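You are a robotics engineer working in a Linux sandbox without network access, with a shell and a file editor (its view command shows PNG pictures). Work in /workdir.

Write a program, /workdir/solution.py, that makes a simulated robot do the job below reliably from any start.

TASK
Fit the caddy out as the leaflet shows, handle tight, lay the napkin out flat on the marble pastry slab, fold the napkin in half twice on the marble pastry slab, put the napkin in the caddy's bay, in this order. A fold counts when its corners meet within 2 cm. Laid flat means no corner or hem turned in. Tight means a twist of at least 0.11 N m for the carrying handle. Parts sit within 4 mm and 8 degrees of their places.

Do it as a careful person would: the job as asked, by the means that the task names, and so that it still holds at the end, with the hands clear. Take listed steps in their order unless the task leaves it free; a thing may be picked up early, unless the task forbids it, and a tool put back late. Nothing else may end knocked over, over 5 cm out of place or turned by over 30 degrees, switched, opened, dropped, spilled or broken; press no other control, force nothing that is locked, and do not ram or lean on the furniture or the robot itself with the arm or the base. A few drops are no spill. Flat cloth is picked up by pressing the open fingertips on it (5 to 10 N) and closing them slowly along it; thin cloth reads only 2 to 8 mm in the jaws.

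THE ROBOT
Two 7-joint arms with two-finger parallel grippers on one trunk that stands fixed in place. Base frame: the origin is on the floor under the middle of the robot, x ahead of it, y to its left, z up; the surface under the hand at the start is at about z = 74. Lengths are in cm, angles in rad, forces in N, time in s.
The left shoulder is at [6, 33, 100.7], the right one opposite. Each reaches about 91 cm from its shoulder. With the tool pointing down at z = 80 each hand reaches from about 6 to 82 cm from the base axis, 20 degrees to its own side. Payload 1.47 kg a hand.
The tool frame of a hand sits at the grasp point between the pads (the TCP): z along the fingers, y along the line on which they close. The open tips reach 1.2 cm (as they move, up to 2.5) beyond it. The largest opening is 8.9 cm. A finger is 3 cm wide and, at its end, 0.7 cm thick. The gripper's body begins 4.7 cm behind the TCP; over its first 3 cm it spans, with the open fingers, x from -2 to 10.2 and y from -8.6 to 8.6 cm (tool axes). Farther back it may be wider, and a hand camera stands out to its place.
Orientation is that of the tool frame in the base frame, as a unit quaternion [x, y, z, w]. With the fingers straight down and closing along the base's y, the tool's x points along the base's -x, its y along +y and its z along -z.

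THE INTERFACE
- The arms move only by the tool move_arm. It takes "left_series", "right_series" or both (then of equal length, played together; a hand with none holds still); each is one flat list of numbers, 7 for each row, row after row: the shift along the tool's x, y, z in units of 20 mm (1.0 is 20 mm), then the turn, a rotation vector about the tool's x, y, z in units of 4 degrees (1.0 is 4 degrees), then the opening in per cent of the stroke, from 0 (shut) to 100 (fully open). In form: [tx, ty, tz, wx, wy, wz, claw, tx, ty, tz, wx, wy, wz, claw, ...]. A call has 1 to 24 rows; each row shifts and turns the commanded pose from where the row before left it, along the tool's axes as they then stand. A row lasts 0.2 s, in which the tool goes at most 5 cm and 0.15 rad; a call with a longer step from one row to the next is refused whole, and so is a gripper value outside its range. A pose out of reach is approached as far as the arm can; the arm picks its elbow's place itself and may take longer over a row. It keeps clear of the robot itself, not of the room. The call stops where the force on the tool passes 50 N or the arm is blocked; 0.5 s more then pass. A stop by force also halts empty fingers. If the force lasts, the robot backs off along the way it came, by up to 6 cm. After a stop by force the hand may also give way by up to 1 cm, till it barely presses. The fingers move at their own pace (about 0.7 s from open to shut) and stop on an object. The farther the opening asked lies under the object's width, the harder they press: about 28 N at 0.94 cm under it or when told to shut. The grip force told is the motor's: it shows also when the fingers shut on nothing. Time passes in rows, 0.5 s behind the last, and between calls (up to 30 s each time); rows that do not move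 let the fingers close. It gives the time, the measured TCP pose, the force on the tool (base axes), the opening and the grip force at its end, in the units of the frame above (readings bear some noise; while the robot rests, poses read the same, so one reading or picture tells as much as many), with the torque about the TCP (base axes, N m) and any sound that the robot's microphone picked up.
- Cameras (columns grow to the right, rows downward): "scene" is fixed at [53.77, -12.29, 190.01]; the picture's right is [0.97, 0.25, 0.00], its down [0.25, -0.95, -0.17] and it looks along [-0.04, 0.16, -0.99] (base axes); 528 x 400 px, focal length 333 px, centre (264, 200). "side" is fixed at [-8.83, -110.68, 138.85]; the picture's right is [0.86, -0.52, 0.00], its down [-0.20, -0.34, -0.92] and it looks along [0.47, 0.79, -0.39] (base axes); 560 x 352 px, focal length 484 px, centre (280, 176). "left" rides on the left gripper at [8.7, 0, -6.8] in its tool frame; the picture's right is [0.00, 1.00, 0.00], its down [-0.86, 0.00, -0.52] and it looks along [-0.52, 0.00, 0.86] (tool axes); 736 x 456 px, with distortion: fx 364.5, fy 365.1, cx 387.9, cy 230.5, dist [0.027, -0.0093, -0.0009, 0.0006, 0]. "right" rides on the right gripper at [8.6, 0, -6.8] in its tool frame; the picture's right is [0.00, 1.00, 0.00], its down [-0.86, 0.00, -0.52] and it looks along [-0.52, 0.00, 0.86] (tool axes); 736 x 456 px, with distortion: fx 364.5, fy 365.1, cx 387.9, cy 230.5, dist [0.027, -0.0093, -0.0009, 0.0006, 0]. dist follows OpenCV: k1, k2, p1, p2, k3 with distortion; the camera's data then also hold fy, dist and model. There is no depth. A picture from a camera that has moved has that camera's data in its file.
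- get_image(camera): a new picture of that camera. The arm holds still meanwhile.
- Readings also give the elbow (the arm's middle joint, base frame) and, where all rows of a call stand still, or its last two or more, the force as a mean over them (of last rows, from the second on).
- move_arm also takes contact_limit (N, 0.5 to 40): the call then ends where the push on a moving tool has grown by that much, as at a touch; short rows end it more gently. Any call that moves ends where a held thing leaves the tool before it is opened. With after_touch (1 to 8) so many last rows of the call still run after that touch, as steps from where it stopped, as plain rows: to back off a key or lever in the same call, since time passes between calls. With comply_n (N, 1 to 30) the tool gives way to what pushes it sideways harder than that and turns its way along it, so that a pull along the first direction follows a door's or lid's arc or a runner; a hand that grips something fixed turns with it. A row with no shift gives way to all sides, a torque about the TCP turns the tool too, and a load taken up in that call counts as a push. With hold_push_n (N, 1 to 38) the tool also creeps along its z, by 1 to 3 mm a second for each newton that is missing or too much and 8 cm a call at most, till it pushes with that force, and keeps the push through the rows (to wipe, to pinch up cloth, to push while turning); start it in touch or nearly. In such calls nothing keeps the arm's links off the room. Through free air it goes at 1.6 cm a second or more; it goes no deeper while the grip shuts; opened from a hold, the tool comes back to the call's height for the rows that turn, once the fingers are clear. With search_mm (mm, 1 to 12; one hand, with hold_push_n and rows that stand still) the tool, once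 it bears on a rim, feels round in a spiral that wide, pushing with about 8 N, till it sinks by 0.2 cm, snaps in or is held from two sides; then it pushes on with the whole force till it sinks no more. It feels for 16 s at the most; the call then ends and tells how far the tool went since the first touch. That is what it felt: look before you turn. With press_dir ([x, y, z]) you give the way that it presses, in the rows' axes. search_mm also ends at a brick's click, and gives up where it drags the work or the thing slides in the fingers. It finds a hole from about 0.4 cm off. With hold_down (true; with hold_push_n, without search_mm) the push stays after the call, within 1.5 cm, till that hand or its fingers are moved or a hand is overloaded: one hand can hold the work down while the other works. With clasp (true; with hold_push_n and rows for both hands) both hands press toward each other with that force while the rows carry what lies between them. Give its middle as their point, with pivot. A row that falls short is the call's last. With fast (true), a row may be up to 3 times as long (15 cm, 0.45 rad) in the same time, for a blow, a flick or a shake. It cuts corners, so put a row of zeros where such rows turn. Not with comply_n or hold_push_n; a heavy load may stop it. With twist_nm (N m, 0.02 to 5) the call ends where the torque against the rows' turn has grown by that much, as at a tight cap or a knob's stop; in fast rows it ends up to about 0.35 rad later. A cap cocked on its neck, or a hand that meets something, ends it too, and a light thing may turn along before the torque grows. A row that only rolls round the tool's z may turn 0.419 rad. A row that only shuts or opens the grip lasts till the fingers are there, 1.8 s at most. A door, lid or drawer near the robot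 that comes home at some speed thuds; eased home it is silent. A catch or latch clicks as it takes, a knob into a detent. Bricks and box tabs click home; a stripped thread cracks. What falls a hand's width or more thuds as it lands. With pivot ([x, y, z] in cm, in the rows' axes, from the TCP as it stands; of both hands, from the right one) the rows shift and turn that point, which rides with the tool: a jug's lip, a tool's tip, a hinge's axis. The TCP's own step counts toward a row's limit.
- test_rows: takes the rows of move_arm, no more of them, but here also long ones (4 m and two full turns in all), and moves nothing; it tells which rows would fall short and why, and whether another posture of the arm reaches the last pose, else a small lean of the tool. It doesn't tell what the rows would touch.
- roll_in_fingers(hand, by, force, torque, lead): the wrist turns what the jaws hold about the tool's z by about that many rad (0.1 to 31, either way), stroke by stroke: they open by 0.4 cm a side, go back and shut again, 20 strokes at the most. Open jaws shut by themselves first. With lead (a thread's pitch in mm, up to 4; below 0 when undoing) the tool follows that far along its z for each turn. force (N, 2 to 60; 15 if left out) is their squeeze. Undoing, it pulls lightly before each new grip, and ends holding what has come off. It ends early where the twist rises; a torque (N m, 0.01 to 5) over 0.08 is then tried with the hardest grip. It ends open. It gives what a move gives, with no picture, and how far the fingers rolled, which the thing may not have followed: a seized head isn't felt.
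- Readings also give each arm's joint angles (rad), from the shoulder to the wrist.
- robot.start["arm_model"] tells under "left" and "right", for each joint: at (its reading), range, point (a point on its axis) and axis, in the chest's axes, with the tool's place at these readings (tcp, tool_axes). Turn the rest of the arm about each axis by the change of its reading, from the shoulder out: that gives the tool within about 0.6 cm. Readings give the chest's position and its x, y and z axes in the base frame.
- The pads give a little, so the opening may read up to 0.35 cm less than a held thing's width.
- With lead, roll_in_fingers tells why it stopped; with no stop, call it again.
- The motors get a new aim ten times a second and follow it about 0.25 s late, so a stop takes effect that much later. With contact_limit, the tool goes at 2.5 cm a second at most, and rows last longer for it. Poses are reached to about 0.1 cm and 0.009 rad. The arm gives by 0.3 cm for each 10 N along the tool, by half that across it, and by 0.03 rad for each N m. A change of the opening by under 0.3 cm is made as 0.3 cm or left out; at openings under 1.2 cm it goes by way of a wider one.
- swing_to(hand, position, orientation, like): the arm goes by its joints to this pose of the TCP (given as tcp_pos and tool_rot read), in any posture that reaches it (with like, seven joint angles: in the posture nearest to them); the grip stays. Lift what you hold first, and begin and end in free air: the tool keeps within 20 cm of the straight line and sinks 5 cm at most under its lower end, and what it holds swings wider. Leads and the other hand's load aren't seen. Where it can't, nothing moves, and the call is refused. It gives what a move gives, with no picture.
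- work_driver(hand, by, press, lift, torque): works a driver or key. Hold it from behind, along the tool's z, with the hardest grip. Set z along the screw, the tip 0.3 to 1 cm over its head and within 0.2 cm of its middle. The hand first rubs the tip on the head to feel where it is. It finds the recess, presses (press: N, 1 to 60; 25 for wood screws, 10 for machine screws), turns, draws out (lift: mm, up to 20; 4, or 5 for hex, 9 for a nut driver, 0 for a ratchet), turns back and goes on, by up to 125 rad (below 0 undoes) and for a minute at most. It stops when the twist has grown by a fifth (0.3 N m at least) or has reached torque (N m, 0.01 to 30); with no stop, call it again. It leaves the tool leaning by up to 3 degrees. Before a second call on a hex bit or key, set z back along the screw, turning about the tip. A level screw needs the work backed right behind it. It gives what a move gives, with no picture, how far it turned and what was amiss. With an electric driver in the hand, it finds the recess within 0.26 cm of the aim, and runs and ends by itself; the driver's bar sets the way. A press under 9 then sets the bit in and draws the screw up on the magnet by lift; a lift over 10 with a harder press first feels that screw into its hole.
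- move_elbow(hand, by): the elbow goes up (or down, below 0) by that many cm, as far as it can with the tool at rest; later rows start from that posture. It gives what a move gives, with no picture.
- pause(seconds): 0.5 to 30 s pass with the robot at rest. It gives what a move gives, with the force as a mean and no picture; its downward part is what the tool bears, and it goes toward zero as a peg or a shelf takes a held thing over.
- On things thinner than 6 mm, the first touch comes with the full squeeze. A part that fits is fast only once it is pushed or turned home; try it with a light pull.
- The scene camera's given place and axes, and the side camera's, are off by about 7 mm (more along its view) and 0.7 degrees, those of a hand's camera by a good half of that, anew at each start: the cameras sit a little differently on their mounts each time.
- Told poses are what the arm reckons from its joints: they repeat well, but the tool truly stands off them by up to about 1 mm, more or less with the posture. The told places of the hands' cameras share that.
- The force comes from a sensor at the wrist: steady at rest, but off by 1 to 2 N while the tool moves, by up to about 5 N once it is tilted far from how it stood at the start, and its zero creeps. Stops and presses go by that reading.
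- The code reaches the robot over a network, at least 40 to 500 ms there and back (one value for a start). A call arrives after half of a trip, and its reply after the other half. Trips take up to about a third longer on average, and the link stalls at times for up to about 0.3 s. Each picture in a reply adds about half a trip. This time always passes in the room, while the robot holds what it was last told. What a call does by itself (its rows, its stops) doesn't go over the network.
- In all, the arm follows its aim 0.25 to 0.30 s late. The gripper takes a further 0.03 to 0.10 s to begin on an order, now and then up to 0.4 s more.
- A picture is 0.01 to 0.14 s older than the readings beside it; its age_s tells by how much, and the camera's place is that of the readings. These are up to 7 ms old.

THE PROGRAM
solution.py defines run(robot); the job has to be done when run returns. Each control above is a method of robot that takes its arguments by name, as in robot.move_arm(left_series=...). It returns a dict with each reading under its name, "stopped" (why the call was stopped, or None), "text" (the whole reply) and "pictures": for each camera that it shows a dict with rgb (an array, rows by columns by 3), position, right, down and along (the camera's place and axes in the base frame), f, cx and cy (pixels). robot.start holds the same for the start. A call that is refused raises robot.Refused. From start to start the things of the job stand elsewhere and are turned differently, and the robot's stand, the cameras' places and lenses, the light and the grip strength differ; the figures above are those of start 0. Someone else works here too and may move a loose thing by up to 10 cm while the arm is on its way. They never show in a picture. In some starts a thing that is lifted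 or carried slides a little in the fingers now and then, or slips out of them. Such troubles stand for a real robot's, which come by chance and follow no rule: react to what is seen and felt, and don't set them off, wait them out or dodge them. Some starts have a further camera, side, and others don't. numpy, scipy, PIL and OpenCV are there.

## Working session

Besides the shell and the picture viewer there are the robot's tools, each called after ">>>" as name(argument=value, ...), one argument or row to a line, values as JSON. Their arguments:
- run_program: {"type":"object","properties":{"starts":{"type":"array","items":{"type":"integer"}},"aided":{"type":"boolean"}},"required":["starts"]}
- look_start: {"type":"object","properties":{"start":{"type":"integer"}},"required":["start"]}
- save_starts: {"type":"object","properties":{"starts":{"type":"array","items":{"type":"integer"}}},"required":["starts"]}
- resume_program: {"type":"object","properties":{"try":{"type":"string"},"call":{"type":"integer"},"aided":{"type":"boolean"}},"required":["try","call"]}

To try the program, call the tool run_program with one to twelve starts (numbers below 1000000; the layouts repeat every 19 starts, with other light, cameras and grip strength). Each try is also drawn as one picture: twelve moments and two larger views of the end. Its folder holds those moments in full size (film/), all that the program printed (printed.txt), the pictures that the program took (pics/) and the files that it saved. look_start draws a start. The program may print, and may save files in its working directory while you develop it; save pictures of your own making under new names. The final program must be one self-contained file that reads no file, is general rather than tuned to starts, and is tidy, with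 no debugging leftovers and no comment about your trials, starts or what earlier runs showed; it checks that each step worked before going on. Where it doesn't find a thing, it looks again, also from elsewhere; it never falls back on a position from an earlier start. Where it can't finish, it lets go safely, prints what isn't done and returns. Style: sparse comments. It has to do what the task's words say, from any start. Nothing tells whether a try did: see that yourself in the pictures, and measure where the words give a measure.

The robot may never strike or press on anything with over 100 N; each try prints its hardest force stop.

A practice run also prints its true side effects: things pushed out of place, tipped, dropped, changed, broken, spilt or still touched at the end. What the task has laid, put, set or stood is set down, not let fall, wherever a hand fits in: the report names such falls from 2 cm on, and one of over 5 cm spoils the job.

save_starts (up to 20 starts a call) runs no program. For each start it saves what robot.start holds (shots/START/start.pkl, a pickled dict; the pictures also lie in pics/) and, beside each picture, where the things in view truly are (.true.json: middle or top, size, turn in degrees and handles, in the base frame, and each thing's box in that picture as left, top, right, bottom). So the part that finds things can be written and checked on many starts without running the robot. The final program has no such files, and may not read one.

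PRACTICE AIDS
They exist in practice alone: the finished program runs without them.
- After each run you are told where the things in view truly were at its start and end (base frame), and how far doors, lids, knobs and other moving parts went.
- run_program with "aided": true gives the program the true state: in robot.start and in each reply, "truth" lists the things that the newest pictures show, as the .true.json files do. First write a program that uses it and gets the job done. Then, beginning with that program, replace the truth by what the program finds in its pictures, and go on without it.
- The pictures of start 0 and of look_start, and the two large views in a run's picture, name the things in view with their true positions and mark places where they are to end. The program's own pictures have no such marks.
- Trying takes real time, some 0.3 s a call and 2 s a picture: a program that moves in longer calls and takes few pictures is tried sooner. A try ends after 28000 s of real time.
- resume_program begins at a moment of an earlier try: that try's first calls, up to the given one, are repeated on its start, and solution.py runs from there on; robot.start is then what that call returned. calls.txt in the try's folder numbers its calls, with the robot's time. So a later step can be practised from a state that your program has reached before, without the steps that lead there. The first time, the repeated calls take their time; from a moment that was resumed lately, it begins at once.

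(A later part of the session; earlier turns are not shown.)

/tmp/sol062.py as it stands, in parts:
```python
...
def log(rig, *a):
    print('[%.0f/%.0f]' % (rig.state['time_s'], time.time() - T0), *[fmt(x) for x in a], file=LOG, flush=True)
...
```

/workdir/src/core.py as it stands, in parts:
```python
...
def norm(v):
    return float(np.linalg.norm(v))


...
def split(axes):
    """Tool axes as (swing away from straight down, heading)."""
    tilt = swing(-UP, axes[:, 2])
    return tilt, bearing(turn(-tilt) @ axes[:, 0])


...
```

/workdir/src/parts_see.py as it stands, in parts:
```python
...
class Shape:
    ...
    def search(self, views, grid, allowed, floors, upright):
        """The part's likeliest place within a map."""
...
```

View /tmp/a.png

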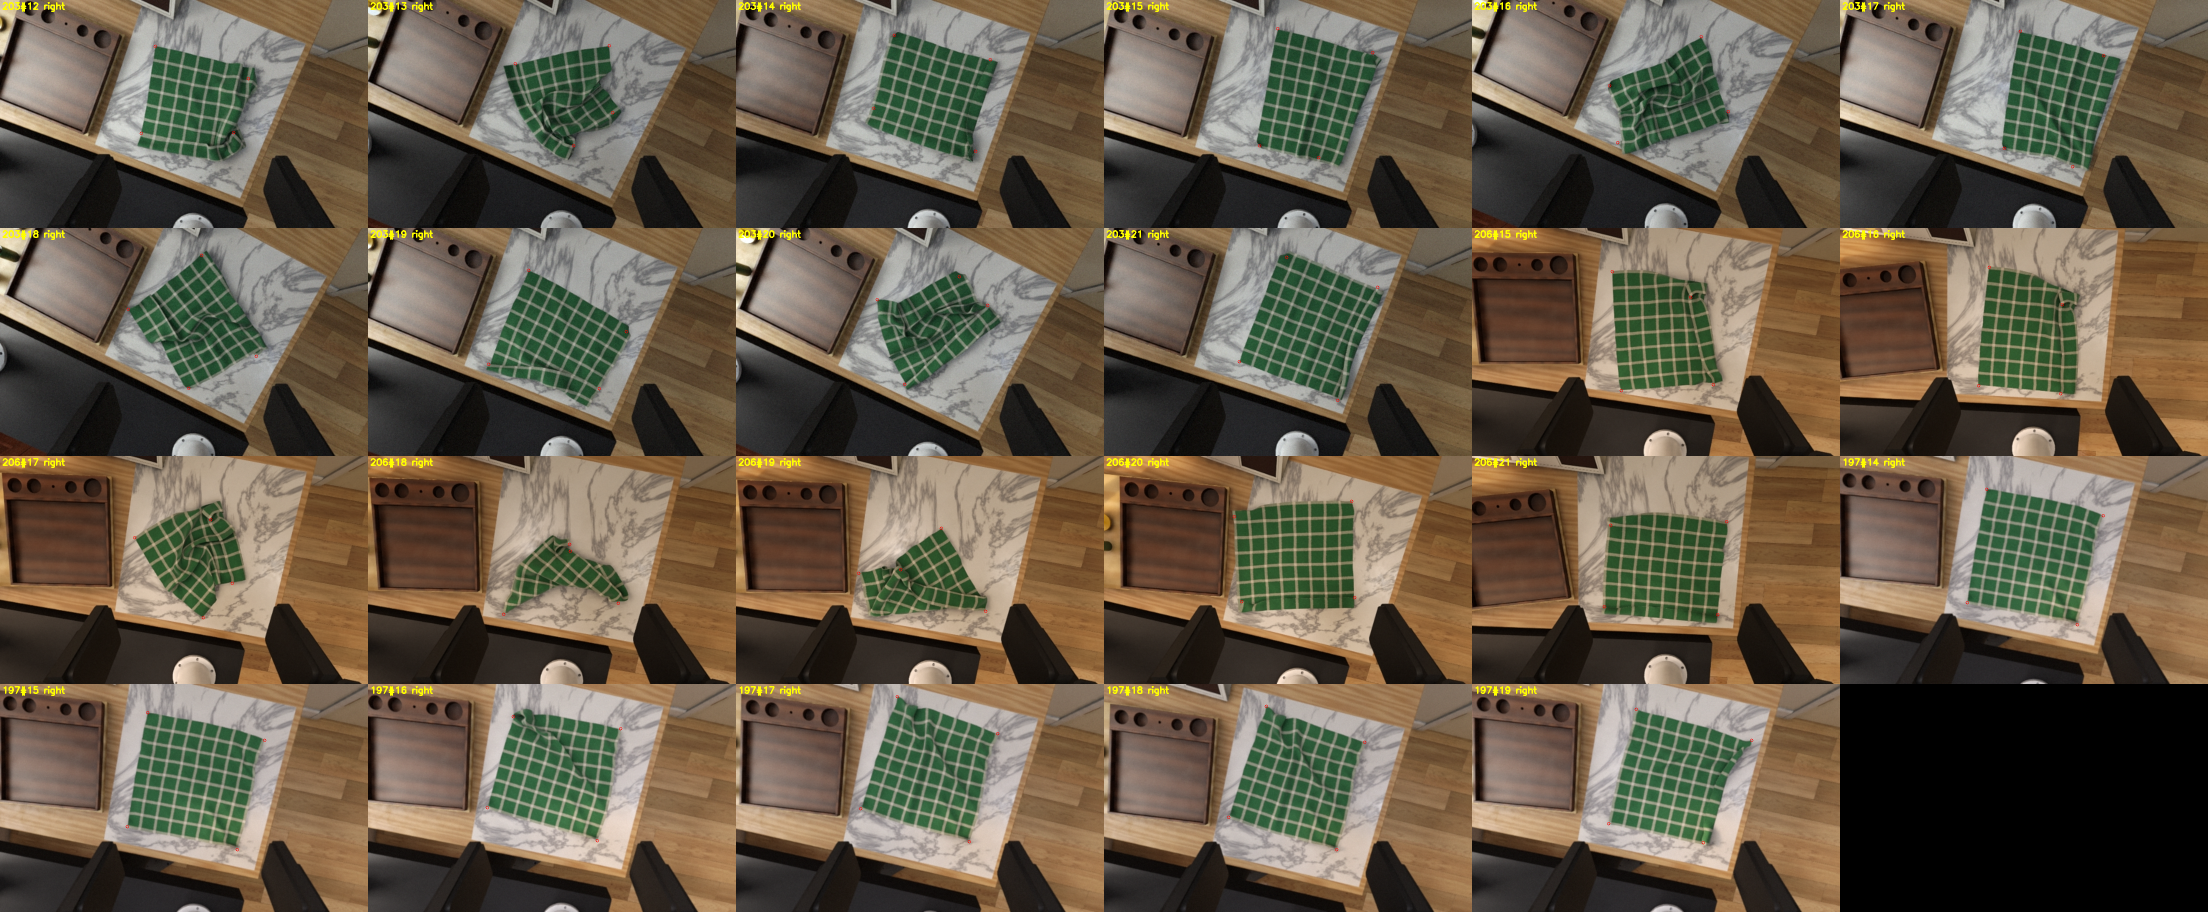

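```bash
cd /workdir; for s in 203 206; do grep -h "LOOK\|LAY\|HALT\|widths\|NO PLAN" runs/066_start$s/log.txt | sed -e 's/, /,/g' -e 's/gaps.* area/area/' -e 's/ lean.*best/ best/' -e 's/ tag.*//' | tail -42 | cut -c1-240; echo; done
```

```text
[109/278] widths [0.2,0.16]
[120/323] widths [0.2,0.16]
[132/342] LOOK 12 open 0.71 top 77.5 area 0.72 size [28.17,27.96] edges [27.29,28.64,28.86,27.23] dents [2.0,5.4,4.7,0.7,5.3,4.6,0.2,4.7,5.4,0.3,4.6,5.3] cut 0 hems [[26,1.0],[29,2.0],[28,1.0]]
[132/348] LAY turn [41.38,-20.01] 46 0.0 sense 1 ['right'] to [-2.8,2.54] -45 best [0,'turn']
[159/408] LOOK 13 open 0.58 top 77.5 area 0.59 size [23.76,26.59] edges [21.6,27.95,25.48,24.45] dents [1.2,7.6,6.0,0.5,10.4,8.6,1.3,6.0,7.6,1.6,8.6,10.4] cut 0 hems [[29,1.0],[11,0.0],[7,1.0]]
[159/413] LAY part [48.85,-12.37] 35 25.08 sense -1 ['left','right'] to [-1.75,-16.0] -90 best [21,'part']
[174/446] widths [0.4,0.23]
[176/456] widths [0.4,0.23]
[184/499] widths [0.4,0.23]
[205/533] LOOK 14 open 0.76 top 76.7 area 0.77 size [28.08,29.81] edges [28.43,29.84,27.32,29.64] dents [0.3,3.3,3.2,0.2,4.9,5.4,1.2,3.2,3.3,0.5,5.4,4.9] cut 0 hems [[32,1.0],[26,1.5],[29,0.5]]
[205/549] LAY hem [33.38,-22.26] 179 28.0 sense 1 ['right','left'] to [-1.51,-16.0] -90 best [28,'hem']
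[221/587] widths [0.43,0.29]
[223/595] widths [0.36,0.23]
[232/652] widths [0.36,0.23]
[236/665] LAY stroke [43.14,-31.1] -90 28.0 sense 1 ['right','left'] to [-1.51,-11.6] -90 best [0,'stroke']
[267/735] LOOK 15 open 0.8 top 75.7 area 0.82 size [32.73,26.77] edges [32.38,29.08,33.28,24.78] dents [0.1,7.1,5.1,0.4,0.4,0.2,0.6,5.1,7.1,0.9,0.3,0.4] cut 0 hems [[33,1.5],[25,1.5],[33,1.5],[29,1.5]]
[267/742] LAY turn [44.11,-25.29] 46 0.0 sense 1 ['right'] to [-4.98,1.9] -45 best [0,'turn']
[295/806] LOOK 16 open 0.59 top 77.0 area 0.6 size [21.17,29.61] edges [22.12,28.78,20.62,30.51] dents [0.0,3.0,3.8,0.4,11.3,12.0,0.3,3.8,3.0,0.2,12.0,11.3] cut 0 hems [[15,1.0],[32,2.0],[20,0.5],[14,0.5],[1,1.0],[25,1.5],[17,0.5],[15,0.5]]
[295/808] LAY hem [33.09,-22.21] -138 27.41 sense 1 ['right','left'] to [-3.51,-16.0] -90 best [33,'hem']
[309/839] widths [0.23,0.43]
[311/847] widths [0.2,0.2]
[320/889] widths [0.2,0.2]
[324/905] LAY stroke [41.14,-31.1] -90 27.41 sense 1 ['right','left'] to [-3.51,-11.6] -90 best [0,'stroke']
[345/954] LOOK 17 open 0.79 top 76.0 area 0.8 size [32.25,27.09] edges [31.63,28.63,32.7,25.2] dents [0.1,6.9,5.3,0.2,1.1,0.6,0.6,5.3,6.9,0.7,0.8,1.1] cut 0 hems [[32,1.5],[21,0.5],[20,1.0],[32,2.0],[28,2.0]]
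[345/959] LAY turn [42.4,-27.25] 46 0.0 sense 1 ['right'] to [-5.04,3.39] 135 best [0,'turn']
[370/1007] LOOK 18 open 0.68 top 76.9 area 0.7 size [29.32,25.6] edges [30.67,27.19,27.88,24.87] dents [0.3,7.5,6.4,0.0,3.1,4.4,0.3,6.4,7.5,0.5,4.4,3.1] cut 0 hems [[16,0.5],[26,1.5],[12,1.0],[22,0.5],[27,2.0],[32,2.0],[24,1.0]]
[370/1010] LAY hem [48.55,-21.75] -30 27.21 sense -1 ['left','right'] to [-17.0,0.51] 180 best [33,'hem']
[384/1034] widths [0.4,0.2]
[386/1042] widths [0.2,0.2]
[394/1077] widths [0.2,0.2]
[397/1091] LAY stroke [32.05,-18.99] 180 27.21 sense 1 ['right','left'] to [-12.6,0.51] 180 best [0,'stroke']
   HALTED ('stopped in row 17 (right hand): the arm was blocked; the commanded pose is now the measured one',)
[420/1142] HALT stopped in row 17 (right hand): the arm was blocked; the commanded pose is now the measured one
[430/1165] LOOK 19 open 0.79 top 76.6 area 0.81 size [32.12,27.15] edges [33.68,28.14,31.19,25.36] dents [1.7,6.9,5.6,0.7,0.4,1.1,0.4,5.6,6.9,0.2,1.1,0.2] cut 0 hems [[22,1.0],[30,2.0],[24,0.5],[32,1.5]]
[430/1171] LAY turn [37.32,-19.41] 46 0.0 sense 1 ['right'] to [-2.05,3.63] 150 best [0,'turn']
[466/1253] LOOK 20 open 0.58 top 76.7 area 0.58 size [21.15,29.36] edges [18.65,27.1,23.63,31.36] dents [0.0,2.8,4.7,1.1,13.0,10.7,1.2,4.7,2.8,1.0,10.7,13.0] cut 0 hems [[19,1.0],[33,1.0],[19,0.5],[9,0.5]]
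[466/1257] LAY hem [39.46,-22.6] -117 28.6 sense 1 ['right','left'] to [-3.51,-16.0] -90 best [28,'hem']
[480/1291] widths [0.29,0.79]
[482/1302] widths [0.23,0.2]
[490/1350] widths [0.23,0.2]
[495/1367] LAY stroke [41.14,-31.1] -90 28.6 sense 1 ['right','left'] to [-3.51,-11.6] -90 best [0,'stroke']
[524/1435] LOOK 21 open 0.89 top 75.9 area 0.91 size [30.04,32.71] edges [29.63,33.39,30.12,32.08] dents [0.1,0.6,0.4,1.6,3.2,3.0,0.4,0.3,0.6,0.0,3.0,3.2] cut 0 hems [[31,1.0],[32,1.5],[28,0.5]]

[136/383] LOOK 12 open 0.46 top 77.7 area 0.47 size [18.82,29.23] edges [25.86,30.21,7.9,31.49] dents [1.3,1.9,2.4,1.6,12.0,20.2,0.5,2.4,1.9,1.4,20.2,12.0] cut 0 hems [[16,0.0],[16,1.0],[16,1.0]]
[136/397] LAY turn [34.28,-28.43] 46 0.0 sense 1 ['right'] to [-1.66,7.05] 75 best [0,'turn']
[159/442] LOOK 13 open 0.46 top 77.5 area 0.46 size [19.55,28.84] edges [25.89,30.04,7.33,31.09] dents [0.7,2.2,2.7,1.5,12.1,20.7,0.5,2.7,2.2,1.0,20.7,12.1] cut 0 hems [[3,1.0],[5,1.0],[16,0.5],[17,0.5]]
[159/456] LAY chord [50.71,-28.43] -17 19.26 sense -1 ['left','right'] to [-2.53,-15.2] -90 best [13,'part']
[194/553] widths [0.21,0.45]
[196/564] widths [0.21,0.21]
[206/644] widths [0.21,0.21]
[219/675] LOOK 14 open 0.57 top 77.6 area 0.59 size [27.5,23.74] edges [23.41,23.02,30.27,25.14] dents [0.5,8.4,9.4,1.4,7.7,4.6,1.3,9.4,8.4,0.6,4.6,7.7] cut 0 hems [[29,0.5],[19,0.5],[18,0.5],[17,0.0]]
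[219/690] LAY part [33.92,-33.15] 169 24.5 sense 1 ['right','left'] to [-15.07,-0.98] -165 best [19,'part']
[238/723] widths [0.27,0.24]
[239/731] widths [0.27,0.24]
[247/769] widths [0.27,0.24]
[260/793] LOOK 15 open 0.76 top 77.3 area 0.78 size [32.0,27.11] edges [28.29,25.41,34.8,29.3] dents [0.1,4.8,6.5,0.1,3.0,0.8,1.6,6.5,4.8,0.7,0.2,3.0] cut 0 hems [[33,2.0],[30,2.0],[27,1.0],[15,1.0]]
[260/803] LAY hem [28.82,-30.71] -167 25.25 sense 1 ['right','left'] to [-17.0,-1.47] 180 best [33,'hem']
[276/833] widths [0.39,0.36]
[278/839] widths [0.24,0.24]
[287/874] widths [0.24,0.24]
[291/889] LAY stroke [31.88,-30.94] 180 25.25 sense 1 ['right','left'] to [-12.6,-1.48] 180 best [0,'stroke']
[311/930] LOOK 16 open 0.76 top 77.4 area 0.78 size [27.0,32.39] edges [25.31,34.66,29.27,28.59] dents [0.0,2.8,0.9,1.7,6.6,4.8,0.5,0.1,2.8,0.7,4.8,6.6] cut 0 hems [[28,2.0],[23,1.0],[33,2.0],[29,1.0],[15,1.0]]
[311/934] LAY turn [38.96,-29.63] 46 0.0 sense 1 ['right'] to [-4.06,3.11] 150 best [0,'turn']
[347/1007] LOOK 17 open 0.53 top 77.5 area 0.54 size [25.26,24.16] edges [22.24,25.65,27.0,22.71] dents [1.3,9.5,8.1,0.8,9.5,7.3,1.4,8.1,9.5,3.0,7.3,9.5] cut 0 hems [[18,1.0],[8,1.0],[18,1.0],[9,1.0],[17,1.0],[16,1.0]]
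[347/1023] LAY chord [40.47,-25.9] 171 25.31 sense 1 ['right','left'] to [-14.74,-0.01] -165 best [16,'chord']
[376/1079] widths [0.45,0.21]
[377/1086] widths [0.21,0.21]
[389/1130] widths [0.21,0.21]
[402/1154] LOOK 18 open 0.34 top 78.1 area 0.33 size [12.98,30.52] edges [11.03,22.44,13.91,32.77] dents [0.1,3.0,7.8,3.0,21.2,19.9,2.6,7.8,3.0,0.3,19.9,21.2] cut 0 hems []
[402/1172] LAY chord [35.48,-30.71] 178 25.1 sense 1 ['right','left'] to [-14.74,-0.01] -165 best [5,'chord']
[430/1235] widths [0.33,0.45]
[432/1244] widths [0.21,0.21]
[442/1309] widths [0.21,0.21]
[456/1343] LOOK 19 open 0.48 top 77.9 area 0.49 size [18.11,29.22] edges [23.59,27.2,11.82,32.95] dents [0.5,1.6,4.2,0.4,12.6,18.0,0.1,4.2,1.6,0.4,18.0,12.6] cut 0 hems [[13,1.0],[11,1.0],[22,1.0],[16,1.0]]
[456/1354] LAY chord [39.7,-19.61] 38 21.47 sense -1 ['left','right'] to [-12.74,2.99] -165 best [17,'part']
[481/1409] widths [0.39,0.24]
[482/1418] widths [0.21,0.24]
[494/1470] widths [0.21,0.24]
[507/1496] LOOK 20 open 0.88 top 75.8 area 0.88 size [29.51,32.66] edges [29.8,32.54,29.27,33.01] dents [0.1,0.3,0.3,0.8,3.3,3.6,1.2,1.0,0.9,0.1,3.6,3.3] cut 0 hems [[33,2.0],[12,1.0],[30,1.5],[29,2.0],[17,1.0],[29,1.0],[26,0.5]]
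[507/1505] LAY hem [32.64,-25.6] -164 28.6 sense 1 ['right','left'] to [-17.0,-1.47] 180 best [25,'hem']
[522/1534] widths [0.45,1.11]
[524/1544] widths [0.45,1.08]
[532/1590] widths [0.45,0.84]
[537/1606] LAY stroke [31.88,-30.94] 180 28.6 sense 1 ['right','left'] to [-12.6,-1.48] 180 best [0,'stroke']
[557/1635] LOOK 21 open 0.86 top 76.0 area 0.88 size [32.94,29.15] edges [32.54,29.05,33.19,29.44] dents [0.9,3.7,3.8,2.1,0.3,0.4,0.2,3.8,3.7,0.2,0.3,0.5] cut 0 hems [[33,2.0],[29,2.0],[27,1.0],[24,1.0]]
```

```bash
cd /workdir; cat > q11.py <<'E'
import glob,sys,re,ast,numpy as np
rows=[]
for run in sys.argv[1:]:
    for f in sorted(glob.glob(f'runs/{run}_start*/log.txt')):
        s=int(f.split('start')[1].split('/')[0]); last=''; edges=None; stowed=False
        for l in open(f):
            m=re.search(r'\] LAY (\w+) \S+ \S+ \S+ (\S+)',l)
            if m and m[1]!='touch': last=m[1]+('1' if m[1]=='stroke' and m[2]=='0.0' else ''); stowed=m[1]=='stow' or stowed and m[1] in('stroke','slide')
            if 'LOOK' in l: edges=ast.literal_eval(re.search(r'edges (\[.*?\])',l)[1])
            m=re.search(r'GAP (\d+) (\d) (\S+) (\S+) m (\S+) doubt (\S+) seen (\[.*\]) q (\[.*\])',l)
            if m:
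                seen=np.array(ast.literal_eval(m[7])); q=np.array(ast.literal_eval(m[8]))
                pl=max(np.linalg.norm(a[:2]-b[:2]) for a in q for b in q)
                rows.append((int(m[2])+stowed,float(m[4]),float(m[3]),pl,run,s,m[1],last,float(m[5]),float(m[6]),seen.tolist(),q.tolist(),sorted(edges)[:2]))
for st in (1,2,3):
    print('stage',st, 'n', sum(r[0]==st for r in rows))
    for r in sorted(r for r in rows if r[0]==st and (r[1]>1.0 or r[2]>1.5) and r[1]<4):
        print(' est %.2f true %.2f pl %.2f'%r[1:4],*r[4:8],'m%.2f d%.1f'%r[8:10],str(r[10]).replace(' ',''),str(r[11]).replace(' ',''),r[12] if st==1 else '')
E
python q11.py 064 065 066 | cut -c1-210
```

```text
stage 1 n 52
 est 0.76 true 1.97 pl 2.02 066 197 24 stroke m0.86 d0.0 [[0.1,-0.1],[0.1,0.1],[0.8,-0.1]] [[-0.6,1.3,0.3],[0.1,-0.6,0.1]] [15.86, 16.62]
 est 0.76 true 2.10 pl 2.10 064 104 26 stroke m0.95 d0.0 [[-0.0,0.1],[-0.0,0.2],[0.5,-0.4]] [[0.5,1.9,0.2],[-0.4,0.0,0.1]] [16.06, 16.6]
 est 1.25 true 1.29 pl 1.06 066 193 19 stroke m0.91 d0.0 [[1.5,-0.1],[0.2,0.1],[0.4,0.1]] [[0.7,0.7,0.7],[-0.0,-0.1,0.1]] [16.33, 16.62]
 est 1.30 true 0.62 pl 0.54 064 103 25 stroke m0.79 d0.0 [[0.8,-0.1],[0.5,0.4],[-0.0,0.2]] [[0.8,0.1,0.4],[0.3,0.3,0.1]] [16.25, 16.48]
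 est 1.36 true 0.52 pl 0.54 064 99 43 stroke m0.90 d0.0 [[-0.8,0.0],[0.0,0.0],[-1.3,0.0]] [[-0.7,0.5,0.2],[-0.9,0.0,0.1]] [15.81, 16.16]
 est 1.52 true 2.12 pl 2.12 064 101 22 stroke m0.90 d0.0 [[-1.2,-0.2],[-0.1,0.2],[0.3,0.0]] [[0.8,-0.5,0.1],[-1.2,0.2,0.1]] [15.81, 16.61]
 est 1.60 true 1.63 pl 1.51 064 110 27 stroke1 m0.96 d0.0 [[1.3,-0.1],[0.3,0.3],[-0.2,-0.3]] [[1.5,-0.1,0.7],[-0.0,0.1,0.1]] [16.71, 16.88]
 est 1.60 true 1.66 pl 1.50 064 110 22 stroke m0.97 d0.0 [[1.4,0.1],[0.3,0.4],[-0.2,-0.2]] [[1.6,0.1,0.8],[0.1,0.1,0.1]] [16.66, 16.91]
 est 1.60 true 2.02 pl 2.02 064 101 27 stroke1 m0.90 d0.0 [[-1.3,-0.2],[0.1,0.1],[0.3,0.1]] [[0.6,-0.6,0.1],[-1.3,0.1,0.1]] [15.74, 16.6]
 est 1.98 true 1.72 pl 0.58 066 200 26 stroke m0.91 d0.0 [[-0.4,-0.3],[0.0,0.1],[1.6,-0.6]] [[0.3,0.6,1.9],[-0.0,0.1,0.3]] [16.26, 16.38]
 est 2.04 true 1.14 pl 1.02 066 204 26 stroke m0.95 d1.3 [[0.6,-0.2],[0.1,0.0],[-0.1,0.1]] [[0.7,0.0,0.3],[-0.3,-0.2,0.1]] [16.26, 16.81]
 est 2.04 true 1.57 pl 1.52 066 201 17 stroke m0.85 d0.4 [[1.1,-0.3],[0.3,0.4],[1.8,-0.2]] [[1.2,-0.1,0.6],[-0.2,-0.7,0.2]] [16.73, 17.01]
 est 2.05 true 2.11 pl 2.10 066 194 19 stroke m0.91 d0.0 [[1.9,-0.3],[0.2,0.3],[-0.0,0.5]] [[2.0,0.0,0.3],[-0.1,0.1,0.1]] [16.33, 16.89]
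 est 2.21 true 2.12 pl 2.09 066 196 20 stroke m0.69 d0.0 [[0.4,-0.6],[0.0,0.1],[1.1,-0.7]] [[1.7,-0.7,0.2],[-0.3,-0.1,0.1]] [16.12, 16.38]
 est 2.24 true 2.22 pl 2.21 064 110 29 stroke1 m0.97 d0.0 [[1.9,-0.2],[0.5,0.1],[-0.4,0.2]] [[1.7,-0.5,0.3],[-0.5,-0.3,0.1]] [16.71, 16.88]
 est 2.27 true 2.04 pl 2.02 064 110 24 stroke m0.97 d0.0 [[1.9,-0.2],[0.3,0.4],[-0.4,0.2]] [[1.7,-0.4,0.4],[-0.3,-0.1,0.1]] [16.66, 16.91]
 est 2.38 true 1.64 pl 1.53 066 201 18 stroke m0.98 d0.4 [[1.4,0.3],[0.3,0.3],[-0.4,-0.4]] [[1.4,0.5,0.7],[-0.1,0.2,0.1]] [16.73, 17.01]
 est 3.38 true 2.71 pl 2.59 064 99 41 stroke m0.79 d0.0 [[-0.4,0.6],[0.4,0.9],[2.6,0.8]] [[1.8,-0.6,0.4],[-0.5,0.6,0.1]] [15.81, 16.16]
stage 2 n 18
 est 0.40 true 1.53 pl 1.65 064 107 32 fold m0.91 d0.0 [[-0.0,0.1],[0.1,0.2],[0.3,-0.1],[-0.0,-0.0]] [[0.0,0.7,1.2],[1.0,-0.1,0.2],[-0.6,0.3,0.1],[0.2,-0.1,0.1]] 
 est 0.59 true 1.73 pl 1.08 066 196 26 fold m0.95 d0.0 [[0.2,-0.0],[0.1,0.2],[0.6,-0.0],[0.6,0.4]] [[0.3,0.1,1.8],[-0.2,0.7,0.9],[0.7,0.1,0.2],[0.0,0.0,0.1]] 
 est 0.67 true 4.61 pl 4.49 064 111 31 fold m0.90 d0.0 [[0.2,-0.1],[0.2,0.4],[-0.3,-0.0],[0.4,-0.1]] [[0.3,0.3,1.1],[0.2,0.1,0.4],[2.9,3.5,0.2],[0.5,-0.3,0.1]] 
 est 0.80 true 2.60 pl 2.60 064 103 33 fold m0.95 d0.0 [[-0.0,0.1],[0.1,0.3],[-0.1,0.9],[0.1,0.5]] [[2.1,-0.1,0.2],[-0.2,-0.0,0.1],[0.1,-0.4,0.1],[2.4,0.0,0.1]] 
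 est 1.15 true 2.60 pl 2.60 064 103 36 stroke1 m0.93 d0.0 [[-0.3,-0.2],[0.1,0.2],[-0.0,1.0],[0.3,0.6]] [[1.9,-0.0,0.2],[-0.3,-0.1,0.1],[0.1,-0.4,0.1],[2.3,-0.0,0.1]] 
 est 1.45 true 1.17 pl 1.17 066 193 24 fold m0.93 d0.0 [[0.1,0.1],[0.1,0.5],[0.4,1.5],[0.5,0.2]] [[0.0,0.4,0.3],[1.1,0.5,0.2],[0.1,-0.1,0.1],[0.8,-0.2,0.1]] 
 est 1.78 true 9.47 pl 9.33 064 100 32 fold m0.64 d0.0 [[0.1,-0.1],[0.2,0.3],[-0.1,0.1],[0.0,0.3]] [[0.7,0.2,1.2],[4.8,8.1,0.3],[-0.0,0.1,0.2],[0.1,0.1,0.1]] 
 est 1.96 true 2.19 pl 2.24 066 201 23 fold m0.82 d0.0 [[0.1,-0.0],[0.4,0.3],[1.0,1.6],[1.0,0.3]] [[0.2,-0.1,0.2],[1.2,1.3,0.2],[1.0,-0.3,0.1],[0.0,1.7,0.1]] 
 est 2.17 true 2.46 pl 2.26 066 194 24 fold m0.80 d0.0 [[-0.4,0.2],[0.4,0.7],[-0.1,1.9],[0.6,0.1]] [[-0.0,1.2,1.8],[0.1,0.4,0.1],[1.1,-0.3,0.1],[0.6,1.9,0.1]] 
 est 2.42 true 3.09 pl 2.98 064 104 42 fold m0.94 d0.0 [[1.0,0.4],[0.9,1.4],[0.8,2.1],[-0.0,2.5]] [[1.0,1.2,1.5],[1.1,2.3,0.6],[2.3,-0.1,0.5],[0.0,1.8,0.1]] 
 est 2.68 true 3.13 pl 2.91 064 104 45 stroke1 m0.90 d0.0 [[0.7,0.1],[0.9,1.2],[1.0,2.3],[0.2,2.6]] [[0.9,1.1,1.2],[1.1,2.2,0.4],[2.3,-0.1,0.3],[0.1,1.8,0.1]] 
stage 3 n 9
 est 0.08 true 1.61 pl 1.00 064 107 38 stow m0.94 d0.0 [[-0.0,0.2],[0.0,0.2]] [[-0.1,0.5,2.9],[0.5,0.6,2.7],[0.0,0.3,1.9],[0.9,0.6,1.7]] 
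 est 0.33 true 2.82 pl 2.91 066 201 28 stow m0.90 d0.0 [[0.1,-0.0],[0.2,0.3]] [[0.5,-0.1,2.0],[0.4,1.6,1.8],[0.6,1.3,1.7],[1.7,-1.0,1.7]] 
 est 0.43 true 1.63 pl 1.30 066 196 31 stow m0.93 d0.0 [[-0.0,0.1],[0.4,0.3]] [[0.1,0.3,2.8],[0.5,0.4,2.6],[0.0,0.4,1.7],[1.1,-0.3,1.7]] 
 est 0.85 true 2.71 pl 2.33 066 194 29 stow m0.77 d0.0 [[0.1,-0.3],[0.0,0.1]] [[0.3,0.1,3.1],[0.2,0.1,1.7],[0.8,1.4,1.7],[0.6,2.4,1.7]] 
 est 2.32 true 1.90 pl 1.89 066 202 30 stow m0.68 d0.0 [[0.1,1.2],[0.9,0.3]] [[-0.1,1.2,2.0],[0.8,-0.0,1.8],[0.3,1.8,1.8],[1.3,0.2,1.7]] 
```

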